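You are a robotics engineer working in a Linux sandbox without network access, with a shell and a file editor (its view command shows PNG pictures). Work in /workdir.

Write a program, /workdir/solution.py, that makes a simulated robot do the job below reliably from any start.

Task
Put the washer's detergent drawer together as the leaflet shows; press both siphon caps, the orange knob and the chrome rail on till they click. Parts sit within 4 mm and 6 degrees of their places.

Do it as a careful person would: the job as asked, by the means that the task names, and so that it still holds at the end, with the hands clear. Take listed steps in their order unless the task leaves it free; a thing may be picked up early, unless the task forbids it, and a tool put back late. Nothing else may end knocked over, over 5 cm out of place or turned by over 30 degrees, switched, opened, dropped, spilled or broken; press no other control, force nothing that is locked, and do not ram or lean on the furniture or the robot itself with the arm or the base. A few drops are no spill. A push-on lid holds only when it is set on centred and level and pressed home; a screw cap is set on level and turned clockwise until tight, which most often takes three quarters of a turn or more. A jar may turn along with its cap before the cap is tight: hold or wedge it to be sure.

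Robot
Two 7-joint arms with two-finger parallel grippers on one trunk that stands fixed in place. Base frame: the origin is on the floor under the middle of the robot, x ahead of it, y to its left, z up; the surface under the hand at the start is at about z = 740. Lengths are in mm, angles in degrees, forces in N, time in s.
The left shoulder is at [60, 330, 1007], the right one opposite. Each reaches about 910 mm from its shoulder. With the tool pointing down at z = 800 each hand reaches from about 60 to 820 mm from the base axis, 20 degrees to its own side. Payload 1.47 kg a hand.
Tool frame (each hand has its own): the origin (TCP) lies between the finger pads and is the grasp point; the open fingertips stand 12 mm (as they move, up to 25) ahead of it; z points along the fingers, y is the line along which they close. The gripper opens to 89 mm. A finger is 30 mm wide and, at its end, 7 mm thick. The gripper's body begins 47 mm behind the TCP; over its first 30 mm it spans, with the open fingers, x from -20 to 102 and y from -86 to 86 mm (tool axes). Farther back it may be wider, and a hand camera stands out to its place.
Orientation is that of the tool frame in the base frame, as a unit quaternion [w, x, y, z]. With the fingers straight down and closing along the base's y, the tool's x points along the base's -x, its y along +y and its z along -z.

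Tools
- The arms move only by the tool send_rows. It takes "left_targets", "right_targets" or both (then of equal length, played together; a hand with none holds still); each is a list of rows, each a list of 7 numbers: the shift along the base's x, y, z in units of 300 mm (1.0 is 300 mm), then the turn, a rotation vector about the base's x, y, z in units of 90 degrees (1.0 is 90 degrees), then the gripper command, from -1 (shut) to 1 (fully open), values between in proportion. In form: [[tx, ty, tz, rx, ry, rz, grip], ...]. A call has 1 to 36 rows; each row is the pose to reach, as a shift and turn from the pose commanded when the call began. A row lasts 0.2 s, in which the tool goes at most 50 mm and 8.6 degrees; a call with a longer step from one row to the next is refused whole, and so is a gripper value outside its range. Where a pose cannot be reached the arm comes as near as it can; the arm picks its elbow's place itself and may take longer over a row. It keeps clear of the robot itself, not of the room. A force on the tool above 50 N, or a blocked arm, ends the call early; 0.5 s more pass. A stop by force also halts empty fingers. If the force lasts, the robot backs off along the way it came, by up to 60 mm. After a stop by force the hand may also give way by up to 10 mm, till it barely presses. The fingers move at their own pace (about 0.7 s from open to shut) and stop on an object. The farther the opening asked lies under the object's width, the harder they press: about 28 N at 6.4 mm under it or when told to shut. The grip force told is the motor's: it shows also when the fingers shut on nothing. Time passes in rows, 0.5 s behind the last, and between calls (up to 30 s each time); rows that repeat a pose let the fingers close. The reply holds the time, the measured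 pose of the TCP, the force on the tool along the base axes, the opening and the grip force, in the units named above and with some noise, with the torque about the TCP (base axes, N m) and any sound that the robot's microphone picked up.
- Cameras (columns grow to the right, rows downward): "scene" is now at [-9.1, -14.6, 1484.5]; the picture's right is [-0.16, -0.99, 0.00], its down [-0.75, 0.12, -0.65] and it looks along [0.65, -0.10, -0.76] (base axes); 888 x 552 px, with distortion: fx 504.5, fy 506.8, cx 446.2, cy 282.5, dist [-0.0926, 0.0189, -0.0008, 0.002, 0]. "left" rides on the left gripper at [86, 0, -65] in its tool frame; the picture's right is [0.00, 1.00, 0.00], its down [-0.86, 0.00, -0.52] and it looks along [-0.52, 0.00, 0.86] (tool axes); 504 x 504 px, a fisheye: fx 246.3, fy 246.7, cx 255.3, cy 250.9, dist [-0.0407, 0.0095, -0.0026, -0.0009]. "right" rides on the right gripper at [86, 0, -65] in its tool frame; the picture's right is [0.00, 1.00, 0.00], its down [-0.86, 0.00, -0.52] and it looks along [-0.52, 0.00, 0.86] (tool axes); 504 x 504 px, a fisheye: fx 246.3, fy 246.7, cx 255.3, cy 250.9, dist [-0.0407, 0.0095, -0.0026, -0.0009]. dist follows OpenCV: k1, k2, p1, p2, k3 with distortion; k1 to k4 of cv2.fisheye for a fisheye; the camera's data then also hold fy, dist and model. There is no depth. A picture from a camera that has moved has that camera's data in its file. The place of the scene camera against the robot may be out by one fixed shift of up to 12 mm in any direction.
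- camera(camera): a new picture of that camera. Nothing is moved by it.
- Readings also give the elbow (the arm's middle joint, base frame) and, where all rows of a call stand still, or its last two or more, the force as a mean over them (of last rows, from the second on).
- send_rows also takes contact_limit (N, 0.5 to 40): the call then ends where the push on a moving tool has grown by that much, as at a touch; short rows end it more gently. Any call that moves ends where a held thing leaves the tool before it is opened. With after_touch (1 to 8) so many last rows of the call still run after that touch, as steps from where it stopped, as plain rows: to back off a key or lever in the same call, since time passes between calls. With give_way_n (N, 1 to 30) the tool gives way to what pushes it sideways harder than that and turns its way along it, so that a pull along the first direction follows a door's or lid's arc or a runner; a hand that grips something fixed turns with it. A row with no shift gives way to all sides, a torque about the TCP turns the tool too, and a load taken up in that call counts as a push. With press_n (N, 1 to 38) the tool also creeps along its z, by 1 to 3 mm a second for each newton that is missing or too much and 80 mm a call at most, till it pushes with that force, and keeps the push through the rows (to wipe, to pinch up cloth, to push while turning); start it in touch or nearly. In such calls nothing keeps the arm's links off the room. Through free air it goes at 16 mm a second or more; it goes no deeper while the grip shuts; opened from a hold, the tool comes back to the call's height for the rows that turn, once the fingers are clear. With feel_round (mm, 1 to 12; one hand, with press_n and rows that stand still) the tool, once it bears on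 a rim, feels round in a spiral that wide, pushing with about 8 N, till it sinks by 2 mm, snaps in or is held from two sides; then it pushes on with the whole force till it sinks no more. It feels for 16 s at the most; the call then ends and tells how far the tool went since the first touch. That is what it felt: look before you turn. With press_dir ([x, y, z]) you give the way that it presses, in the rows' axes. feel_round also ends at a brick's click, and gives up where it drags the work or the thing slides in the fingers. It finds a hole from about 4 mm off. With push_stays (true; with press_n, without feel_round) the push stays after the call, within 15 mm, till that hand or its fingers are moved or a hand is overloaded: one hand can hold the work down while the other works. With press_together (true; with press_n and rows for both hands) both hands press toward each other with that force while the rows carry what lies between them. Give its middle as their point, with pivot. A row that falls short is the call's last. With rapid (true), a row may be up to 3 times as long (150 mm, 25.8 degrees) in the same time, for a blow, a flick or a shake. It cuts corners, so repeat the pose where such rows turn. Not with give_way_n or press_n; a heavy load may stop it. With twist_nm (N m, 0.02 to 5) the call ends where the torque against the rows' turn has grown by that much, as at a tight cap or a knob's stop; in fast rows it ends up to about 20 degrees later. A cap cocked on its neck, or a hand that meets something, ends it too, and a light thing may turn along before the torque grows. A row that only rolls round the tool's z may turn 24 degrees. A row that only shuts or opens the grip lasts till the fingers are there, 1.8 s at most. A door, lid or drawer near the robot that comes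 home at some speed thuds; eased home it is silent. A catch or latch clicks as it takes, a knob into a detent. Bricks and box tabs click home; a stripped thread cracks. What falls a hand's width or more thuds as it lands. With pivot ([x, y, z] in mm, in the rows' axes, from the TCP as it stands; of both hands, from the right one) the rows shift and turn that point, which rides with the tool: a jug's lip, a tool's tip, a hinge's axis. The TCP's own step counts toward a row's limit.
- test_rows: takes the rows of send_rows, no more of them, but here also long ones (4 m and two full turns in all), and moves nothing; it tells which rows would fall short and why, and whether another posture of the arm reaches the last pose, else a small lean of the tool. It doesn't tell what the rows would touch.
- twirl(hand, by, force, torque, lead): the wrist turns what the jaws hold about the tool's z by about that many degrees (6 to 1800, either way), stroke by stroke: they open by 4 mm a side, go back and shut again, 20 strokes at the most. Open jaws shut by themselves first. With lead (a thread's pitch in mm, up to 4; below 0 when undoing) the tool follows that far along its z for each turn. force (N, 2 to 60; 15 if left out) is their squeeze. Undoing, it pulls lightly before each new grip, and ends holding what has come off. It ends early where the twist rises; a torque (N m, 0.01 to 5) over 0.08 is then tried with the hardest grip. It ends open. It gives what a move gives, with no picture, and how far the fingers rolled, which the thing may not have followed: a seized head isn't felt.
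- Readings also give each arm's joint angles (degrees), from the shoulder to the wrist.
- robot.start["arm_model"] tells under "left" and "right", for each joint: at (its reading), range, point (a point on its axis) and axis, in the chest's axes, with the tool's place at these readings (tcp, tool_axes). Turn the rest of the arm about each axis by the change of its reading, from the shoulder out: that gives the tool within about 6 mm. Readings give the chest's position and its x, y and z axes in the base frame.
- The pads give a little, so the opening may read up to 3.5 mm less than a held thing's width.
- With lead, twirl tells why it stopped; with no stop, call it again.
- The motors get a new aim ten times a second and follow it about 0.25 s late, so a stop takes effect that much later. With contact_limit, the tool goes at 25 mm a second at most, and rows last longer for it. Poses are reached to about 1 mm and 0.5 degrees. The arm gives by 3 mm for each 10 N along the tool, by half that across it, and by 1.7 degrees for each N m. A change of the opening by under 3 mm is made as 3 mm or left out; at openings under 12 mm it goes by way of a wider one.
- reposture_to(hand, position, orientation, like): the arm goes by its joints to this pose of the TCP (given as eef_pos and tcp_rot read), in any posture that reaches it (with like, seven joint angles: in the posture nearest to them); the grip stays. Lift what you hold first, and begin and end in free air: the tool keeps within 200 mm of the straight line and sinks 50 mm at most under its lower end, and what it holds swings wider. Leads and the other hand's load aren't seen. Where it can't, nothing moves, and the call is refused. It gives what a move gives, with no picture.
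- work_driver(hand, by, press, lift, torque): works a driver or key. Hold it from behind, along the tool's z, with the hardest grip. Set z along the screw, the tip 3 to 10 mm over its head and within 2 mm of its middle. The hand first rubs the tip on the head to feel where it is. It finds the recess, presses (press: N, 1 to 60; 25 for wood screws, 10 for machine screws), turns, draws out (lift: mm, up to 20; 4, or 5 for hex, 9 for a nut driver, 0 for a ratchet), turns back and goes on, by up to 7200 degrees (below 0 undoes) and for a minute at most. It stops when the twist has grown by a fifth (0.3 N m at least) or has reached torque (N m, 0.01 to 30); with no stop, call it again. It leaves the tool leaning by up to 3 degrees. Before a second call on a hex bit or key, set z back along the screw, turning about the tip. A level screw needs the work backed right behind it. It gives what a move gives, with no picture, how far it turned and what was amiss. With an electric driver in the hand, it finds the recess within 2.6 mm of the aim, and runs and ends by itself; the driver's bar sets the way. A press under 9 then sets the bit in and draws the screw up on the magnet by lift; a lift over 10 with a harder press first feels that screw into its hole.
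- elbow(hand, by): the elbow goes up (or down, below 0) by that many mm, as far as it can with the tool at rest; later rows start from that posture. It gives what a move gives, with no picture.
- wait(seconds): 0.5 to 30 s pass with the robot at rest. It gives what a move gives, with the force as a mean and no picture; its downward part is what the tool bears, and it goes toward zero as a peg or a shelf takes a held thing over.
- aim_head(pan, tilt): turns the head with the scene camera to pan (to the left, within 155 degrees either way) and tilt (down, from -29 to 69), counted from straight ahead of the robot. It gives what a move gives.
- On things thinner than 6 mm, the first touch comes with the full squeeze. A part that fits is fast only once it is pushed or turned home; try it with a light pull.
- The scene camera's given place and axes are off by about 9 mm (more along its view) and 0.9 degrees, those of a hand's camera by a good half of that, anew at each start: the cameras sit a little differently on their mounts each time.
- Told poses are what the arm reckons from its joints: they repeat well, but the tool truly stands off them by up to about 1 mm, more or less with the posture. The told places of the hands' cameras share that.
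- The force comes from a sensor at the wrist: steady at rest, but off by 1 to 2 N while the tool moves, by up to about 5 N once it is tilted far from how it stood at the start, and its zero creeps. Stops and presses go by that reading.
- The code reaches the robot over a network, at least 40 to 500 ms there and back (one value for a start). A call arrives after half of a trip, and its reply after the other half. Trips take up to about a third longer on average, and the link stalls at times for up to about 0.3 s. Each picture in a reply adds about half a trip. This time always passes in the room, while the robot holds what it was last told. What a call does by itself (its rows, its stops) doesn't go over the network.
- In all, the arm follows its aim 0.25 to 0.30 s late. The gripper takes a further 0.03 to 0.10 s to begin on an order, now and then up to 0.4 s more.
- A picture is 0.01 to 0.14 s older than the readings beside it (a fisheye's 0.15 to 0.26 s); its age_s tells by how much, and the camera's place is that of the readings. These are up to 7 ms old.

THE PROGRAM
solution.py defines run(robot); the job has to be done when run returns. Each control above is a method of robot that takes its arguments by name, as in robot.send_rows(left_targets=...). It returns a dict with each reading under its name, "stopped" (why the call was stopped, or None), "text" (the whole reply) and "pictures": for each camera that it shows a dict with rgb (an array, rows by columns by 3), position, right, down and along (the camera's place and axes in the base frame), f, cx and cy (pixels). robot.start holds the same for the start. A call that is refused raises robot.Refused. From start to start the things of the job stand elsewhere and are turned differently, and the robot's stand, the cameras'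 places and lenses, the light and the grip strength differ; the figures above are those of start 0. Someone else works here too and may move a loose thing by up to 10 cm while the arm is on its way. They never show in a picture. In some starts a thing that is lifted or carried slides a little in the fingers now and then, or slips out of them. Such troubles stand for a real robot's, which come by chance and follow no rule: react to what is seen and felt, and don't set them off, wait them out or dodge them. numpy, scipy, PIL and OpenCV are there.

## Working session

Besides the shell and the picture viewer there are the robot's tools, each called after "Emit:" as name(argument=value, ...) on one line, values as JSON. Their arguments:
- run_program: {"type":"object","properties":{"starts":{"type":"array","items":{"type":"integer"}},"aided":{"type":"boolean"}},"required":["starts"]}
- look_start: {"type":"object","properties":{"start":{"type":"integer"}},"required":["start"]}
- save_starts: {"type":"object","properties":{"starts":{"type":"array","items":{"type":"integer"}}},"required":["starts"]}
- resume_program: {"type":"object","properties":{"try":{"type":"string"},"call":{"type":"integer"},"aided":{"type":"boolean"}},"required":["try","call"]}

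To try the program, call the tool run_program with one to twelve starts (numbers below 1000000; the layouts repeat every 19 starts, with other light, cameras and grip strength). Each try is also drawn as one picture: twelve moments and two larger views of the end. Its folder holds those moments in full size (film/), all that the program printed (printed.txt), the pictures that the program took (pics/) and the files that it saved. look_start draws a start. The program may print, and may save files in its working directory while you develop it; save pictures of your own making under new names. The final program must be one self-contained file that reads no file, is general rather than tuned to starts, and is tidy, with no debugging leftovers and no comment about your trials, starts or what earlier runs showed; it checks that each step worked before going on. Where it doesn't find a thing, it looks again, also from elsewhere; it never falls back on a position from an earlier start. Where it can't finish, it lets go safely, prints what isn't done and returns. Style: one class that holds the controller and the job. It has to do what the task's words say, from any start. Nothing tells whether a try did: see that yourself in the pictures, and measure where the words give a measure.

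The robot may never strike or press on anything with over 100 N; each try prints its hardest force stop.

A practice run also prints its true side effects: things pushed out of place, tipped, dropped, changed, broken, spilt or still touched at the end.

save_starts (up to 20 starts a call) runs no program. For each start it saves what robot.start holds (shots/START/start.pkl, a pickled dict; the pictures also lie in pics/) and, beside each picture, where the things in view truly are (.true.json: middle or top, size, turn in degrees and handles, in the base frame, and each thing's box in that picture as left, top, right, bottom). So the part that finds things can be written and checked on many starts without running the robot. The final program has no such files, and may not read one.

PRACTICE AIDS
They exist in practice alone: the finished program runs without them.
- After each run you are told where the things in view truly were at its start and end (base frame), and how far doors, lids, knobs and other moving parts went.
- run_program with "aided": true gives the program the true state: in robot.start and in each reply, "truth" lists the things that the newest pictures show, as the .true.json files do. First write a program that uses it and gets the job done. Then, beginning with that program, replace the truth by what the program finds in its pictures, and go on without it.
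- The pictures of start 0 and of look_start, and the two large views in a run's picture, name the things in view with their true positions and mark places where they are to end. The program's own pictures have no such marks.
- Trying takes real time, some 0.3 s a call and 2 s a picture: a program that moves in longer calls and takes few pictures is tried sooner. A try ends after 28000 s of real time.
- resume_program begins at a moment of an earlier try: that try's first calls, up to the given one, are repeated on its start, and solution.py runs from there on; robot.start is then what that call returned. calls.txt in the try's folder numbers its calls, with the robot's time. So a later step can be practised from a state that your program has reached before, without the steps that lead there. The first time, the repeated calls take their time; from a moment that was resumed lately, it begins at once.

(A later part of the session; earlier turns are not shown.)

Emit:
run_program(starts=[4,5,6,7])

```text
start 4: the program ran to its end; ended at 586 s after 305 calls; force stops 1, the hardest at 50 N; side effects: none; picture: runs/029_start4/film.png
truly, at the start (base frame, mm): detergent drawer shell middle [650.0, -44.0, 769.0], turned 96.0 degrees; liquid gate middle [710.0, 147.0, 775.0], turned -89.0 degrees; drawer divider middle [708.0, 267.0, 775.0], turned -89.0 degrees; prewash insert middle [603.0, -241.0, 773.0], turned -91.0 degrees; softener cover middle [599.0, -376.0, 756.0], turned -1.0 degrees; drawer front panel middle [735.0, -314.0, 782.0], turned -91.0 degrees; blue siphon cap middle [564.0, 220.0, 757.0], turned 29.0 degrees; pink siphon cap middle [571.0, 115.0, 756.0], turned 69.0 degrees; release knob middle [598.0, 276.0, 752.0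], turned -89.0 degrees; chrome grip rail middle [671.0, -313.0, 751.0], turned -91.0 degrees; hand towel middle [616.0, -759.0, 1173.0], its own corners [[495.0, -762.0, 1045.0], [734.0, -769.0, 1047.0], [732.0, -746.0, 1055.0], [498.0, -751.0, 1056.0]], 6% lying open; drawer insert tray middle [649.0, 206.0, 749.0], turned -89.0 degrees
truly, at the end (base frame, mm): detergent drawer shell middle [382.0, -9.0, 769.0], turned 0.0 degrees; liquid gate middle [333.0, -4.0, 775.0], turned 0.0 degrees; drawer divider middle [708.0, 267.0, 775.0], turned -89.0 degrees; prewash insert middle [603.0, -241.0, 773.0], turned -91.0 degrees; softener cover middle [599.0, -376.0, 756.0], turned -1.0 degrees; drawer front panel middle [735.0, -314.0, 782.0], turned -91.0 degrees; blue siphon cap middle [385.0, 60.0, 779.0], turned 95.0 degrees; pink siphon cap middle [435.0, 60.0, 779.0], turned -131.0 degrees; release knob middle [598.0, 276.0, 752.0], turned -89.0 degrees; chrome grip rail middle [671.0, -313.0, 751.0], turned -91.0 degrees; drawer front tray middle [656.0, -312.0, 749.0], turned -91.0 degrees; drawer insert tray middle [649.0, 206.0, 749.0], turned -89.0 degrees
Setback: the blue cap slipped out of the fingers.
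Setback: the pink cap slipped out of the fingers.
Setback: the gate slipped out of the fingers.

start 5: the program ran to its end; ended at 1238 s after 550 calls; force stops 0; side effects: none; picture: runs/029_start5/film.png
truly, at the start (base frame, mm): detergent drawer shell middle [686.0, -68.0, 769.0], turned -91.0 degrees; liquid gate middle [779.0, 124.0, 775.0], turned -80.0 degrees; drawer divider middle [758.0, 242.0, 775.0], turned -80.0 degrees; prewash insert middle [663.0, -269.0, 773.0], turned -95.0 degrees; softener cover middle [651.0, -403.0, 756.0], turned -5.0 degrees; drawer front panel middle [790.0, -350.0, 782.0], turned -95.0 degrees; blue siphon cap middle [644.0, 111.0, 756.0], turned -22.0 degrees; pink siphon cap middle [629.0, 178.0, 757.0], turned -122.0 degrees; release knob middle [648.0, 233.0, 752.0], turned -80.0 degrees; chrome grip rail middle [726.0, -344.0, 751.0], turned -95.0 degrees; drawer front tray middle [711.0, -343.0, 749.0], turned -95.0 degrees
truly, at the end (base frame, mm): detergent drawer shell middle [443.0, -28.0, 782.0], turned -1.0 degrees; liquid gate middle [779.0, 124.0, 775.0], turned -80.0 degrees; drawer divider middle [758.0, 242.0, 775.0], turned -80.0 degrees; prewash insert middle [663.0, -269.0, 773.0], turned -95.0 degrees; softener cover middle [651.0, -403.0, 756.0], turned -5.0 degrees; drawer front panel middle [790.0, -350.0, 782.0], turned -95.0 degrees; blue siphon cap middle [447.0, 42.0, 784.0], turned -96.0 degrees; pink siphon cap middle [447.0, -123.0, 753.0], turned 173.0 degrees; release knob middle [648.0, 233.0, 752.0], turned -80.0 degrees; chrome grip rail middle [726.0, -344.0, 751.0], turned -95.0 degrees; drawer front tray middle [711.0, -343.0, 749.0], turned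 -95.0 degrees; drawer insert tray middle [710.0, 172.0, 749.0], turned -80.0 degrees
Setback: the blue cap slipped out of the fingers.
Setback: the pink cap slipped out of the fingers.
Setback: the pink cap had to be tipped out of the shell.
Setback: the pink cap is not to be seen.
Setback: the pink cap is not to be seen.
Setback: the pink cap is not to be seen.
Setback: the pink cap is not to be seen.
FAILED pink cap

start 6: the program ran to its end; ended at 1208 s after 597 calls; force stops 0; side effects: none; picture: runs/029_start6/film.png
truly, at the start (base frame, mm): detergent drawer shell middle [576.0, -14.0, 769.0], turned 82.0 degrees; liquid gate middle [661.0, 172.0, 775.0], turned -90.0 degrees; drawer divider middle [661.0, 292.0, 775.0], turned -90.0 degrees; prewash insert middle [553.0, -207.0, 773.0], turned -84.0 degrees; softener cover middle [568.0, -342.0, 756.0], turned 6.0 degrees; drawer front panel middle [694.0, -262.0, 782.0], turned -84.0 degrees; blue siphon cap middle [521.0, 204.0, 757.0], turned 124.0 degrees; pink siphon cap middle [574.0, 250.0, 757.0], turned 14.0 degrees; release knob middle [551.0, 302.0, 752.0], turned -90.0 degrees; chrome grip rail middle [630.0, -269.0, 751.0], turned -84.0 degrees; drawer insert tray middle [601.0, 232.0, 749.0], turned -90.0 degrees
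truly, at the end (base frame, mm): detergent drawer shell middle [319.0, -12.0, 783.0], turned 0.0 degrees; liquid gate middle [661.0, 172.0, 775.0], turned -90.0 degrees; drawer divider middle [661.0, 292.0, 775.0], turned -90.0 degrees; prewash insert middle [553.0, -207.0, 773.0], turned -84.0 degrees; softener cover middle [568.0, -342.0, 756.0], turned 6.0 degrees; drawer front panel middle [694.0, -262.0, 782.0], turned -84.0 degrees; blue siphon cap middle [329.0, -102.0, 752.0], turned 34.0 degrees; pink siphon cap middle [574.0, 250.0, 757.0], turned 14.0 degrees; release knob middle [551.0, 302.0, 752.0], turned -90.0 degrees; chrome grip rail middle [630.0, -269.0, 751.0], turned -84.0 degrees; drawer front tray middle [615.0, -271.0, 749.0], turned -84.0 degrees; drawer insert tray middle [601.0, 232.0, 749.0], turned -90.0 degrees; hand towel middle [566.0, -709.0, 1173.0], its own corners [[445.0, -712.0, 1045.0], [684.0, -719.0, 1047.0], [682.0, -696.0, 1055.0], [448.0, -701.0, 1056.0]], 6% lying open
Setback: the blue cap slipped out of the fingers.
Setback: the left hand does not reach that far.
Setback: the blue cap is not to be seen.
Setback: the left hand does not reach that far.
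Setback: the blue cap is not to be seen.
Setback: the left hand does not reach that far.
FAILED blue cap

start 7: the program ran to its end; ended at 1218 s after 569 calls; force stops 0; side effects: none; picture: runs/029_start7/film.png
truly, at the start (base frame, mm): detergent drawer shell middle [510.0, -32.0, 769.0], turned 94.0 degrees; liquid gate middle [671.0, 159.0, 775.0], turned -92.0 degrees; drawer divider middle [675.0, 279.0, 775.0], turned -92.0 degrees; prewash insert middle [567.0, -206.0, 773.0], turned -100.0 degrees; softener cover middle [543.0, -338.0, 756.0], turned -10.0 degrees; drawer front panel middle [686.0, -298.0, 782.0], turned -100.0 degrees; blue siphon cap middle [602.0, 151.0, 757.0], turned 154.0 degrees; pink siphon cap middle [531.0, 173.0, 757.0], turned 132.0 degrees; release knob middle [566.0, 293.0, 752.0], turned -92.0 degrees; chrome grip rail middle [623.0, -287.0, 751.0], turned -100.0 degrees; drawer insert tray middle [613.0, 222.0, 749.0], turned -92.0 degrees; small red t-shirt middle [859.0, 249.0, 764.0], its own corners (two of the hem, then the upper outer ends) [[866.0, 220.0, 741.0], [878.0, 242.0, 741.0], [836.0, 299.0, 741.0], [939.0, 233.0, 747.0]], the middle of its top edge [798.0, 249.0, 750.0], 23% lying open; drawer front tray middle [609.0, -284.0, 749.0], turned -100.0 degrees
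truly, at the end (base frame, mm): detergent drawer shell middle [367.0, -24.0, 783.0], turned -1.0 degrees; liquid gate middle [669.0, 158.0, 775.0], turned -92.0 degrees; drawer divider middle [674.0, 278.0, 775.0], turned -92.0 degrees; prewash insert middle [567.0, -206.0, 773.0], turned -100.0 degrees; softener cover middle [543.0, -338.0, 756.0], turned -10.0 degrees; drawer front panel middle [686.0, -298.0, 782.0], turned -100.0 degrees; blue siphon cap middle [372.0, 45.0, 784.0], turned 97.0 degrees; pink siphon cap middle [391.0, -114.0, 753.0], turned -1.0 degrees; release knob middle [564.0, 293.0, 752.0], turned -92.0 degrees; chrome grip rail middle [623.0, -287.0, 751.0], turned -100.0 degrees; drawer front tray middle [609.0, -284.0, 749.0], turned -100.0 degrees; drawer insert tray middle [612.0, 221.0, 749.0], turned -92.0 degrees; hand towel middle [566.0, -709.0, 1173.0], its own corners [[445.0, -712.0, 1045.0], [684.0, -719.0, 1047.0], [682.0, -696.0, 1055.0], [448.0, -701.0, 1056.0]], 6% lying open
Setback: the blue cap slipped out of the fingers.
Setback: the pink cap slipped out of the fingers.
Setback: the fingers met something on the way to the pink cap.
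Setback: the pink cap had to be tipped out of the shell.
Setback: the pink cap is not to be seen.
Setback: the pink cap is not to be seen.
Setback: the pink cap is not to be seen.
FAILED pink cap
```

```bash
cd /workdir && cat solution.py | head -50 && wc -l src/*.py && ls runs | tail -20
```

```text
import sys; sys.path.insert(0,'/workdir/dev')
from hook import *
Dev.late=list(PARTS); Dev.aimed=True
def run(robot): go(robot,parts=['blue cap','pink cap','gate'])
  182 src/1_geom.py
  367 src/2_vision.py
  223 src/3_hand.py
  895 src/4_job.py
 1667 total
026_start143
026_start144
026_start145
026_start146
026_start147
026_start148
026_start149
026_start150
027_start0
027_start1
027_start2
027_start3
028_start0
028_start1
028_start2
028_start3
029_start4
029_start5
029_start6
029_start7
```

```bash
cd /workdir && cat src/4_job.py
```

```text
# ---------------------------------------------------------------- the job

TABLE = 740.0  # roughly; its height is taken by touch
CLEAR = 96.0  # above the table: the parts and the finished drawer are lower than this
CARRY = 20.0  # the longest step of a row with a part in the hand
CROSS_WALL = np.array([3.25, -7.25, 30.0])  # the shell is carried by this point
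END_WALLS = np.array([[3.25, -98.75, 30.0], [3.25, 98.75, 30.0]])  # from too far off, it is drawn by one of these
WALL_JOINT = np.array([-20.25, -7.25, 50.0])  # its height is felt here
NUDGES = ((0, 0), (0, -0.9), (0, 0.9), (1.2, 0), (-1.2, 0))  # tried in turn where a part does not go in
LOOSE = (8, 8, 8, 10, 10, 10)  # how far a fallen part may lie from a guess
FALLS = {"panel": (X * 90, X * -90, X * 0), "rail": (X * 0, X * 90)}  # how the colourless parts may lie
ATTEMPTS = 6  # at one step
ROUNDS = 2  # through the leaflet


class Setback(Exception):
    """A step did not go as planned."""


class DrawerAssembly:
    def __init__(self, robot):
        self.robot, self.reading = robot, robot.start
        self.opening = dict.fromkeys(HANDS, OPEN)
        self.mount = dict.fromkeys(("scene", *HANDS), np.eye(4))  # how each camera is off its told place
        self.white = dict.fromkeys(("scene", *HANDS))  # the shell's colour in each camera
        self.table = TABLE
        self.bench = None  # the place on the table to work at
        self.at = {}  # where each thing was last seen
        self.held = None
        self.fitted = []  # the parts in the shell
        self.home = set()  # those of them that were felt to sit right
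        self.fallen = set()
        self.missed = []  # tool poses at which a grasp came to nothing
        self.clicked = False

    # ------------------------------------------------------------ moving

    def tool(self, hand):
        axes = Rotation.from_quat(np.roll(self.reading[f"{hand}_tcp_rot"], -1)).as_matrix()
        return frame(self.reading[f"{hand}_eef_pos"], axes)

    def gap(self, hand):
        return self.reading[f"{hand}_finger_gap"]

    def holding(self, hand):
        return self.held is not None and self.held.hand == hand

    def held_pose(self):
        return self.tool(self.held.hand) @ self.held.pose

    def send(self, hand, poses, **options):
        """Plays the poses, listening for a click and minding that the held part is still there."""
        start, grip = self.tool(hand), 2 * self.opening[hand] / OPEN - 1
        rows = [np.r_[(pose - start)[:3, 3] / 300, spin_vector(pose @ inverse(start)) / 90, grip].tolist()
                for pose in poses]
        self.reading = self.robot.send_rows(**{f"{hand}_targets": rows}, **options)
        self.clicked |= bool(re.search(r"heard:.*(snap|click)", self.reading["text"]))
        if self.held and (self.gap(self.held.hand) < self.held.width - 6 or "left the tool" in self.reading["text"]):
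            name, pose, self.held = self.held.name, self.held_pose(), None
            self.at[name] = self.settled(name, pose)
            self.fallen.add(name)
            raise Setback(f"the {name} slipped out of the fingers")

    def move(self, hand, goal, gap=None, pace=45):
        """Goes to the goal through free air."""
        if gap is not None:
            self.opening[hand] = gap
        poses = path(hand, self.tool(hand), goal, min(pace, CARRY) if self.holding(hand) else pace)
        if len(poses) > 22:
            self.move(hand, poses[len(poses) // 2], pace=pace)
            return self.move(hand, goal, pace=pace)
        self.send(hand, poses + [goal])
        if self.reading["stopped"]:
            raise Setback(self.reading["stopped"])
        tool = self.tool(hand)
        if length((goal - tool)[:3, 3]) > 15 or length(spin_vector(goal @ inverse(tool))) > 5:
            raise Setback(f"the {hand} hand does not reach that far")

    def touch(self, hand, shift, force, pace=2):
        """Goes slowly by that shift, or until the tool is pushed; returns whether it was."""
        start = self.tool(hand)
        count = int(min(length(shift) / pace + 1, 36))
        self.send(hand, [shifted(start, shift * (n + 1) / count) for n in range(count)], contact_limit=force)
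        return bool(self.reading["stopped"])

    def grip(self, hand, gap):
        self.opening[hand] = float(np.clip(gap, 0, OPEN))
        self.send(hand, [self.tool(hand)] * 2)

    def above(self, hand, pose):
        """The pose, raised till the hand and its load pass over everything, and kept within reach."""
        corners = [gripper(26).corners, gripper(round(self.opening[hand])).corners]
        if self.holding(hand):
            corners.append(moved(self.held.pose, SHAPES[self.held.name].corners))
        clear = max([self.table + CLEAR, *(solid[:, 2].max() + 8 for solid in self.solids(self.at))])
        pose = shifted(pose, Z * max(clear - moved(pose, np.vstack(corners))[:, 2].min(), 0))
        return shifted(pose, inward(hand, pose) * max(stretch(hand, pose) - REACH + 10, 0))

    def rise(self, hand):
        goal = self.above(hand, self.tool(hand))
        if goal[2, 3] > self.tool(hand)[2, 3] + 3:
            self.move(hand, goal, pace=25)

    def travel(self, hand, goal, gap=None):
        """Goes up, across and down to the goal."""
        self.rise(hand)
        over = self.above(hand, goal)
        self.move(hand, over, gap)
        if over[2, 3] > goal[2, 3]:
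            self.move(hand, goal, pace=20)

    def park(self, hand):
        if length(self.tool(hand)[:3, 3] - PARKED[hand]) > 20:
            self.travel(hand, frame(PARKED[hand], DOWN))
        self.straighten(hand)

    def straighten(self, hand):
        """Resets an idle arm whose elbow has drifted to one side."""
        if abs(self.reading[f"{hand}_joint angles"][2]) > 40 and not self.holding(hand):
            self.rise(hand)
            self.reset_arm(hand)

    def reset_arm(self, hand):
        """Takes the arm to its waiting place, in a posture with every joint far from its ends."""
        for _ in range(3):
            with suppress(self.robot.Refused):
                tool = self.tool(hand)
                if length(tool[:3, 3] - PARKED[hand]) > 150 or tool[2, 3] < self.table + 200:
                    self.send(hand, path(hand, tool, frame(PARKED[hand], tool[:3, :3]), 45))
                self.reading = self.robot.reposture_to(hand=hand, position=PARKED[hand].tolist(),
                                                       orientation=[0, 1, 0, 0], like=[0, 0, 0, 115, 0, 65, 0])
                return
            # No way was found from a wound-up posture: unwind the wrist and stand the tool upright first.
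            unwind = SIDE[hand] * np.clip(self.reading[f"{hand}_joint angles"][6], -80, 80)
            self.send(hand, path(hand, self.tool(hand), self.tool(hand) @ level(0, 0, 0, unwind), 45))
            self.send(hand, path(hand, self.tool(hand), frame(PARKED[hand], DOWN), 45))

    def make_way(self, hand, point):
        """Takes the other hand away if it is near where this one is to work."""
        if (point[1] - self.tool(OTHER[hand])[1, 3]) * SIDE[hand] < 330:
            self.park(OTHER[hand])
        self.straighten(hand)

    def hand_for(self, point):
        """The hand on the point's side, with its way made clear."""
        hand = "left" if point[1] > 0 else "right"
        self.make_way(hand, point)
        return hand

    def hand_near(self, name):
        return min(HANDS, key=lambda hand: length((self.tool(hand)[:3, 3] - self.middle(name))[:2]))

    # ------------------------------------------------------------ what is where

    def planes(self, *without):
        return [faces for name, pose in self.at.items() if name not in without and SHAPES[name] is not TRAY
                for faces in planes_at(pose, SHAPES[name].planes)]

    def solids(self, names):
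        return [moved(self.at[name], solid) for name in names for solid in SHAPES[name].solids]

    def middle(self, name):
        return moved(self.at[name], SHAPES[name].centre)

    def seat(self, name):
        return self.at["shell"] @ frame(PARTS[name].seat)

    def on_bench(self):
        shell = self.at["shell"]
        return length((shell[:3, 3] - self.bench)[:2]) < 30 and abs(bearing(shell[:3, 0])) < 10

    def missing(self):
        return [name for name in PARTS if name not in self.home]

    def tips_at(self, point):
        """The tool pose, square to the shell, with the shut fingertips at that point of it."""
        return self.at["shell"] @ frame(point + Z * fingertip(0), DOWN)

    def set_shell(self, pose):
        self.at["shell"] = level(*pose[:2, 3], self.table, bearing(pose[:3, 0]))
        self.at.update({name: self.seat(name) for name in self.fitted})

    def floor(self, point):
        """The height of the tray or table under the point."""
        on_tray = any((np.abs(moved(inverse(self.at[f"{side} tray"]), point)[:2]) < (125, 120)).all() for side in HANDS)
        return self.table + 4 * on_tray

    def settled(self, name, pose):
        """The pose, lowered or raised till the part touches the tray or table."""
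        corners = moved(pose, SHAPES[name].corners)
        return shifted(pose, Z * (self.floor(corners.mean(0)) - corners[:, 2].min()))

    def room(self, pose, gap, names):
        """How far the gripper stays from the table and from these things."""
        hand = gripper(round(gap))
        points = moved(pose, hand.points)
        least = points[:, 2].min() - self.table
        for name in names:
            model, place = SHAPES[name], self.at[name]
            own = moved(inverse(place), points)
            near = ((own > model.corners.min(0) - 8) & (own < model.corners.max(0) + 8)).all(1)
            if near.any():
                least = min(least, clearance(own[near], model.planes).min(),
                            clearance(moved(inverse(pose) @ place, model.points), hand.planes).min())
        return least

    # ------------------------------------------------------------ looking

    def picture(self, camera):
        shot = self.robot.camera(camera=camera)["pictures"][camera]
        axes = Rotation.from_matrix(np.array([shot["right"], shot["down"], shot["along"]]).T).as_matrix()
        lens = np.array([shot["f"], shot["fy"], shot["cx"], shot["cy"], *shot["dist"]])
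        blockers = [planes_of(moved(self.tool(hand), solid)) for hand in HANDS
                    for solid in gripper_solids(self.gap(hand))]
        return View(np.ascontiguousarray(shot["rgb"]), frame(shot["position"], axes) @ self.mount[camera], lens,
                    camera != "scene", self.white[camera], blockers)

    def find_large(self, name, view, centre, half):
        """The best fit for the shell or a tray within that stretch of the table."""
        spread = (12, 12, 12, 1, 1, 5) if name == "shell" else (10, 10, 1, 0.3, 0.3, 5)
        guesses = outline_guesses(name, level(0, 0, self.table), view, centre[:2], half, 3)
        found = best_fit(fit(name, guess, [view], spread) for guess in guesses)
        sight = found.pose[:3, 3] + 30 * Z - view.pose[:3, 3]
        place = found.pose[:3, 3] + sight * (self.table - found.pose[2, 3]) / sight[2]
        return found._replace(pose=level(*place, bearing(found.pose[:3, 0])))

    def survey(self):
        """Finds the shell with the head's camera, and returns the picture."""
        for pan, tilt in ((0, 52), (15, 46), (-15, 46)):
            self.reading = self.robot.aim_head(pan=pan, tilt=tilt)
            view = self.picture("scene")
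            found = self.find_large("shell", view, (530, 0), (290, 320))
            if found.score > 0.45:
                self.set_shell(found.pose)
                return view
        raise Setback("the shell is not to be seen")

    def find_shell(self, hand):
        """Finds the shell from close above, and returns the picture; asks the head's camera if it is gone."""
        for _ in range(2):
            self.travel(hand, overlooking(hand, moved(self.at["shell"], Z * 50), 230), gap=OPEN)
            view = self.picture(hand)
            found = self.find_large("shell", view, self.at["shell"][:3, 3], (125, 125))
            if found.score > 0.6:
                self.set_shell(found.pose)
                return view
            self.park(hand)
            self.survey()
        raise Setback("the shell is not where it seemed to be")

    def refit_shell(self, views, covers=()):
        """Brings the shell's place up to date from these pictures."""
        found = fit("shell", self.at["shell"], views, (5, 5, 0.5, 0.2, 0.2, 2), [*self.planes("shell"), *covers])
        if found.score < 0.5:
            raise Setback("the shell has been moved")
        self.set_shell(found.pose)

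    def patches(self, name, view, centre):
        """The patches of the part's colour outside the fitted parts, the one nearest to the centre first."""
        return sorted(colour_patches(name, view, self.table + 30, self.solids(self.fitted)),
                      key=lambda patch: length((patch.spot - centre)[:2]))

    def guesses(self, name, view, centre, turns):
        """Rough poses for a loose part that rests in one of these turns."""
        rests = [resting(name, turn) for turn in turns]
        if name in COLOURS:
            return best_covers([cover for patch, rest in product(self.patches(name, view, centre), rests)
                                for cover in resting_covers(name, rest, patch, self.floor(patch.spot))], 4)
        known = [planes_of(solid) for solid in self.solids(["shell", *self.fitted])]
        if name == "rail":
            known += [faces for side in HANDS for faces in planes_at(self.at[f"{side} tray"], TRAY.planes[1:])]
        return [pose for rest in rests for pose in outline_guesses(
            name, shifted(rest, Z * self.floor(centre)), view, centre[:2], (130, 130), 3, known)]

    def fits(self, name, guesses, views, spread, **options):
        """The fits from these guesses, but for those that would have the white panel where nothing white is."""
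        found = (fit(name, guess, views, spread, self.planes(name), **options) for guess in guesses)
        return [one for one in found
                if name != "panel" or white_share(pixels_of(name, one.pose, views[0]), views[0].white) > 0.6]

    def likeliest(self, name, fits, views):
        """Of fits with much the same outline, the one that also has the part's openings right."""
        return max(fits, key=lambda found: found.score + openings_show(name, found.pose, views, self.planes(name)))

    def locate(self, name, view, centre):
        """The best fit for a loose part: where it was, or else, unless it fell, resting as it was supplied."""
        spread = (8, 8, 0.7, 3, 3, 10) if SHAPES[name] is CAP else (8, 8, 0.3, 0.2, 0.2, 10)
        last = [self.at[name]] if name in self.at else []
        if name in self.fallen:
            return best_fit(self.fits(name, last, [view], spread))
        found = best_fit(self.fits(name, both_ways(name, [self.settled(name, pose) for pose in last]), [view], spread))
< truncated lines 292-591 >
...and])
        self.straighten(hand)
        self.travel(hand, self.tips_at(CROSS_WALL + Z * 45), gap=24)
        with self.shell_in_hand(hand, CROSS_WALL) as tool:
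            self.at[name] = shifted(resting(name, PARTS[name].rest), spot + (60, -60, 0))
            self.missed.clear()
            way = [shifted(tool, Z * 35), shifted(tool, Z * 95), tipped[0]]
            try:
                for pose in way + tipped[1:]:
                    self.move(hand, pose, pace=CARRY)
            finally:
                for pose in reversed(way):
                    self.move(hand, pose, pace=CARRY)

    def take(self, name):
        """Picks the part up, after a last look from just above it."""
        grasp = self.choose_grasp(name, HANDS)
        sunk = (np.abs(moved(inverse(self.at["shell"]), self.middle(name))) < (80, 100, 50)).all()
        if sunk and self.can_tip() and (self.missed or not grasp):
            self.tip_out(name)
            raise Setback(f"the {name} had to be tipped out of the shell")
        if not grasp:
            self.drag(name)
            raise Setback(f"there was no room to take the {name}")
        hand = grasp.hand
        self.make_way(hand, self.middle(name))
        try:
            for _ in range(4):
                self.travel(hand, grasp.tool @ frame(Z * -HOVER), gap=grasp.opening)
                if not self.observe(self.picture(hand), self.middle(name), name):
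                    raise Setback(f"the {name} is gone from where it was")
                better = self.choose_grasp(name, [hand])
                if not better:
                    raise Setback(f"from close by, there is no room to take the {name}")
                grasp = better
                change = inverse(self.tool(hand)) @ grasp.tool @ frame(Z * -HOVER)
                if length(change[:3, 3]) < 15 and length(spin_vector(change)) < 15:
                    break
            else:
                raise Setback(f"the {name} is seen in a new place each time")
            self.move(hand, grasp.tool @ frame(Z * -30), gap=grasp.opening, pace=20)
            self.close_on(hand, name, grasp.tool, grasp.held, grasp.width)
        except Setback:
            self.missed.append(grasp.tool)
            raise
        self.missed.clear()
        del self.at[name]
        self.move(hand, shifted(self.tool(hand), Z * 22), pace=6)

    def close_on(self, hand, name, tool, held, width):
        """Goes the last of the way to the grasp by touch, and shuts the fingers on the part."""
        self.touch(hand, (tool - self.tool(hand))[:3, 3], 5, pace=4)
        short = (inverse(self.tool(hand)) @ tool)[:3, 3]
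        if length(short) > 4:
            raise Setback(f"the fingers met something on the way to the {name}")
        self.grip(hand, width - 10)
        if not -4 < self.gap(hand) - width < 2.5:
            raise Setback(f"the fingers did not close on the {name}")
        self.held = Hold(hand, name, shifted(held, short * [1, 0, 1]), self.gap(hand))

    def middle_ground(self):
        """A point of the bare table between the trays."""
        return np.array([max(self.bench[0] + 170, 540), np.mean([self.at[f"{side} tray"][1, 3] for side in HANDS]),
                         self.table])

    def laid_at(self, spot):
        """The tool pose that has the held part level just over the spot.

        As far as the wrist allows, a standing part faces as in the shell, and a lying one points at the other hand.
        """
        hand, name, held, _ = self.held
        axes, model = DOWN @ held[:3, :3], SHAPES[name]
        up = max(np.vstack([axes.T, -axes.T]), key=lambda axis: axis[2])
        if name in ROUND and abs(axes[2, 2]) < 0.7:
            up = Z - axes[:, 2] * axes[2, 2]
        ahead = bearing(spot - SHOULDER[hand])
        turn = -bearing(axes[:, 0]) if abs(axes[2, 2]) > 0.7 else -90 * SIDE[hand] - bearing(axes[:, 2])
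        heading = ahead + np.clip(wrap(turn - ahead), -TWIST, TWIST)
        goal = frame(axes=spin(Z * heading) @ spin(turn_onto(up, Z)) @ DOWN) @ held
        goal = shifted(goal, spot - moved(goal, model.centre))
        return shifted(goal, Z * (self.table + 14 - moved(goal, model.corners)[:, 2].min())) @ inverse(held)

    def put_down(self):
        """Puts any held part on the bare table, between the trays or else beside the shell."""
        if not self.held:
            return
        hand, name = self.held[:2]
        sign, radius = SIDE[hand], np.ptp(SHAPES[name].corners, axis=0).max() / 2 + 45
        spots = [self.middle_ground() + (x, y * sign, 0) for x, y in product((0, 30, 60), (0, 30, 60, -30))]
        spots += [self.bench + (0, y * sign, 0) for y in range(190, 340, 20)]
        taken = [faces for other, pose in self.at.items() for faces in planes_at(pose, SHAPES[other].planes)]
        spot = max(spots, key=lambda spot: (stretch(hand, self.laid_at(spot)) < REACH - 15,
                                            min(clearance(np.array([spot + 3 * Z]), taken)[0], radius)))
        self.park(OTHER[hand])
        self.travel(hand, self.laid_at(spot))
        self.touch(hand, Z * -22, 2)
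        self.fallen.add(name)
        self.release(16)

    def release(self, margin):
        hand, name = self.held[:2]
        self.at[name], self.held = self.held_pose(), None
        self.grip(hand, self.gap(hand) + margin)
        self.move(hand, shifted(self.tool(hand), Z * 25), pace=10)

    def let_go(self):
        """Lowers a part that cannot be carried anywhere onto what lies under it."""
        if self.held:
            self.touch(self.held.hand, Z * (self.table - self.held_pose()[2, 3] - 100), 3, pace=8)
            self.release(16)

    def hand_over(self, grasp):
        """Passes the held part to the other hand, which takes it by its top in that grasp."""
        giver, name, held, _ = self.held
        taker, axes = grasp.hand, meeting_axes(giver, grasp.tool)
        wanted = inverse(held) @ grasp.tool
        meeting = frame(self.middle_ground() - axes @ moved(held, SHAPES[name].centre), axes)
        poses = {giver: meeting, taker: meeting @ grasp.tool}
        lift = max((self.above(hand, pose) - pose)[2, 3] for hand, pose in poses.items())
        self.park(taker)
        self.travel(giver, shifted(meeting, Z * lift))
        try:
            for back in (110, 45):
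                self.move(taker, self.held_pose() @ wanted @ frame(Z * -back), grasp.opening, pace=back * 0.4)
                self.find_in_hand([self.picture(hand) for hand in HANDS])
            self.move(taker, self.held_pose() @ wanted @ frame(Z * -30), pace=15)
            self.close_on(taker, name, self.held_pose() @ wanted, grasp.held, grasp.width)
        finally:
            idle = giver if self.holding(taker) else taker
            self.grip(idle, self.gap(idle) + 16)
            self.move(idle, self.tool(idle) @ frame(Z * -70), pace=15)
            self.park(idle)
            if self.holding(giver):
                self.put_down()

    def fetch(self, name):
        """Ends with the part held so that it can be put in; takes a new grip on it as often as that needs."""
        for _ in range(6):
            if not self.held:
                self.search(name)
                self.take(name)
            if self.can_put_in(*self.held):
                return
            grasp = self.passing(*self.held)
            if grasp:
                self.hand_over(grasp)
            else:
                self.put_down()
        raise Setback(f"the {name} cannot be taken the right way up")

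    # ------------------------------------------------------------ fitting a part

    def watch(self, hand, point):
        """Turns the hand's camera on that point of the shell, from the hand's own side."""
        self.travel(hand, looking_at(moved(self.at["shell"], point), 290, 90 * SIDE[hand], -29), gap=OPEN)

    def measure(self):
        """Measures the held part against the shell with both hands' cameras."""
        views = [self.picture(hand) for hand in HANDS]
        covers = planes_at(self.held_pose(), SHAPES[self.held.name].planes)
        self.refit_shell(views, covers)
        shell, covers = self.at["shell"], covers + self.planes("shell")
        seen = [fit("shell", shell, [view], (0.7, 0.7, 0.7, 0.1, 0.1, 0.2), covers, reaches=(3, 2)) for view in views]
        if not self.find_in_hand([view._replace(pose=shell @ inverse(found.pose) @ view.pose)
                                  for view, found in zip(views, seen)]):
            self.put_down()
            raise Setback("the part is not to be made out in the hand")

    def over_seat(self, height):
        """The tool pose that holds the part square over its seat, its underside at that height in the shell."""
        name = self.held.name
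        return shifted(self.seat(name), Z * (height - PARTS[name].seat[2])) @ inverse(self.held.pose)

    def line_up(self):
        """Brings the held part to just above its seat, till the pictures show it there."""
        hand, entry = self.held.hand, PARTS[self.held.name].entry
        for _ in range(4):
            self.measure()
            if not placeable(self.held.pose):
                raise Setback(f"the {self.held.name} sits the wrong way round in the fingers")
            goal, tool = self.over_seat(entry), self.tool(hand)
            self.move(hand, goal, pace=15)
            if length((goal - tool)[:3, 3] * [1, 1, 0.2]) < 1.5 and length(spin_vector(goal @ inverse(tool))) < 1.5:
                return

    def put_in(self):
        """Lowers the held part into its seat by touch, and lets go only once it is in."""
        hand, name, _, width = self.held
        part, watcher = PARTS[name], OTHER[hand]
        self.park(watcher)
        self.travel(hand, self.above(hand, self.over_seat(part.entry)))
        self.watch(watcher, (*part.seat[:2], part.entry + 15))
        for nudge in NUDGES:
            self.line_up()
            if any(nudge):
                self.move(hand, shifted(self.over_seat(part.entry), self.at["shell"][:3, :2] @ nudge), pace=10)
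            early = self.release_height(name, self.held.pose, width) or 0
            self.touch(hand, Z * (part.seat[2] + (early or -7) - part.entry), 12)
            proud = (self.held_pose() - self.seat(name))[2, 3]
            if proud < -5:
                raise Setback(f"there is nothing under the {name} to take it")
            if proud < early + 6.5:
                self.release(6)
                self.fitted.append(name)
                self.at[name] = self.seat(name)
                return
            self.move(hand, self.over_seat(part.entry), pace=10)
        self.put_down()
        raise Setback(f"the {name} does not go in")

    def press(self, name):
        """Feels with shut fingers how high the part stands, and pushes it home: if it snaps on, till it clicks."""
        part, hand = PARTS[name], self.hand_near(name)
        top = moved(frame(part.seat), part.top)
        self.home.discard(name)
        self.travel(hand, self.tips_at(top + Z * 32), gap=0)
        self.refit_shell([self.picture(hand)])
        home = self.tips_at(top)
        self.move(hand, shifted(home, Z * (part.early + 10)), pace=15)
        touched = self.touch(hand, Z * -(part.early + 18), 4)
        for _ in range(3):
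            proud = (self.tool(hand) - home)[2, 3]
            if not touched or proud < -3:
                break
            if proud < 2.5 and (self.clicked or not part.snaps):
                self.home.add(name)
                return self.move(hand, shifted(home, Z * 25), pace=12)
            # The arm yields outward under the push; the slant makes up for that.
            push = 32 * (0.18 * inward(hand, home) - Z)
            touched = self.touch(hand, push, 38 if part.snaps and proud < 4 else 15, pace=1.5)
        self.fitted.remove(name)
        self.fallen.add(name)
        raise Setback(f"the {name} is not home")

    def fit_part(self, name):
        if not self.fitted and not self.on_bench():
            self.put_down()
            self.set_up()
        if name not in self.fitted:
            self.fetch(name)
            self.clicked = False
            self.put_in()
        self.press(name)

    def inspect(self):
        """Looks at the drawer from both sides, and feels for every part that does not show in its seat."""
        self.put_down()
        for hand in sorted(HANDS, key=lambda hand: abs(self.tool(hand)[1, 3])):
            self.watch(hand, (0, 0, 50))
        views = [self.picture(hand) for hand in HANDS]
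        self.refit_shell(views)
        for name in [name for name in self.fitted if name in self.home]:
            found = fit(name, self.seat(name), views, (3, 3, 3, 2, 2, 2), self.planes(name))
            off = length(moved(found.pose, SHAPES[name].centre) - self.middle(name))
            if (found.score < 0.35 or off > 4) and not (name == "panel" and "rail" in self.fitted):
                self.clicked = True
                self.press(name)

    # ------------------------------------------------------------ the whole job

    def stand_back(self):
        """Lets go of whatever the fingers have met and takes both arms to their waiting places."""
        for hand in HANDS:
            if not self.holding(hand) and self.opening[hand] < self.gap(hand) - 1:
                self.grip(hand, self.gap(hand) + 10)
        for hand in sorted(HANDS, key=self.holding):
            self.rise(hand)
            self.reset_arm(hand)

    def persist(self, step, *arguments):
        """Does the step; after a setback it stands back, finds the shell again and begins the step afresh."""
        for attempt in range(ATTEMPTS):
            try:
                if attempt:
                    self.stand_back()
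                if attempt and self.bench is not None:
                    self.find_shell(OTHER[self.held.hand] if self.held else self.hand_for(self.middle("shell")))
                return step(*arguments)
            except (Setback, self.robot.Refused) as setback:
                print(f"Setback: {setback}.")
        raise Setback

    def assemble(self):
        """Fits the parts in their order, and does again what the last look shows to have come undone."""
        for _ in range(ROUNDS):
            with suppress(Setback):
                for name in self.missing():
                    self.persist(self.fit_part, name)
            self.persist(self.inspect)
            if not self.missing():
                return

    def run(self):
        with suppress(Setback):
            self.persist(self.look_around)
            self.persist(self.set_up)
            self.assemble()
        for step in (self.put_down, self.let_go, self.stand_back):
            with suppress(Setback, self.robot.Refused):
                step()
        print(f"Not done: {', '.join(self.missing())}." if self.missing() else "The drawer is put together.")


def run(robot):
    DrawerAssembly(robot).run()
```

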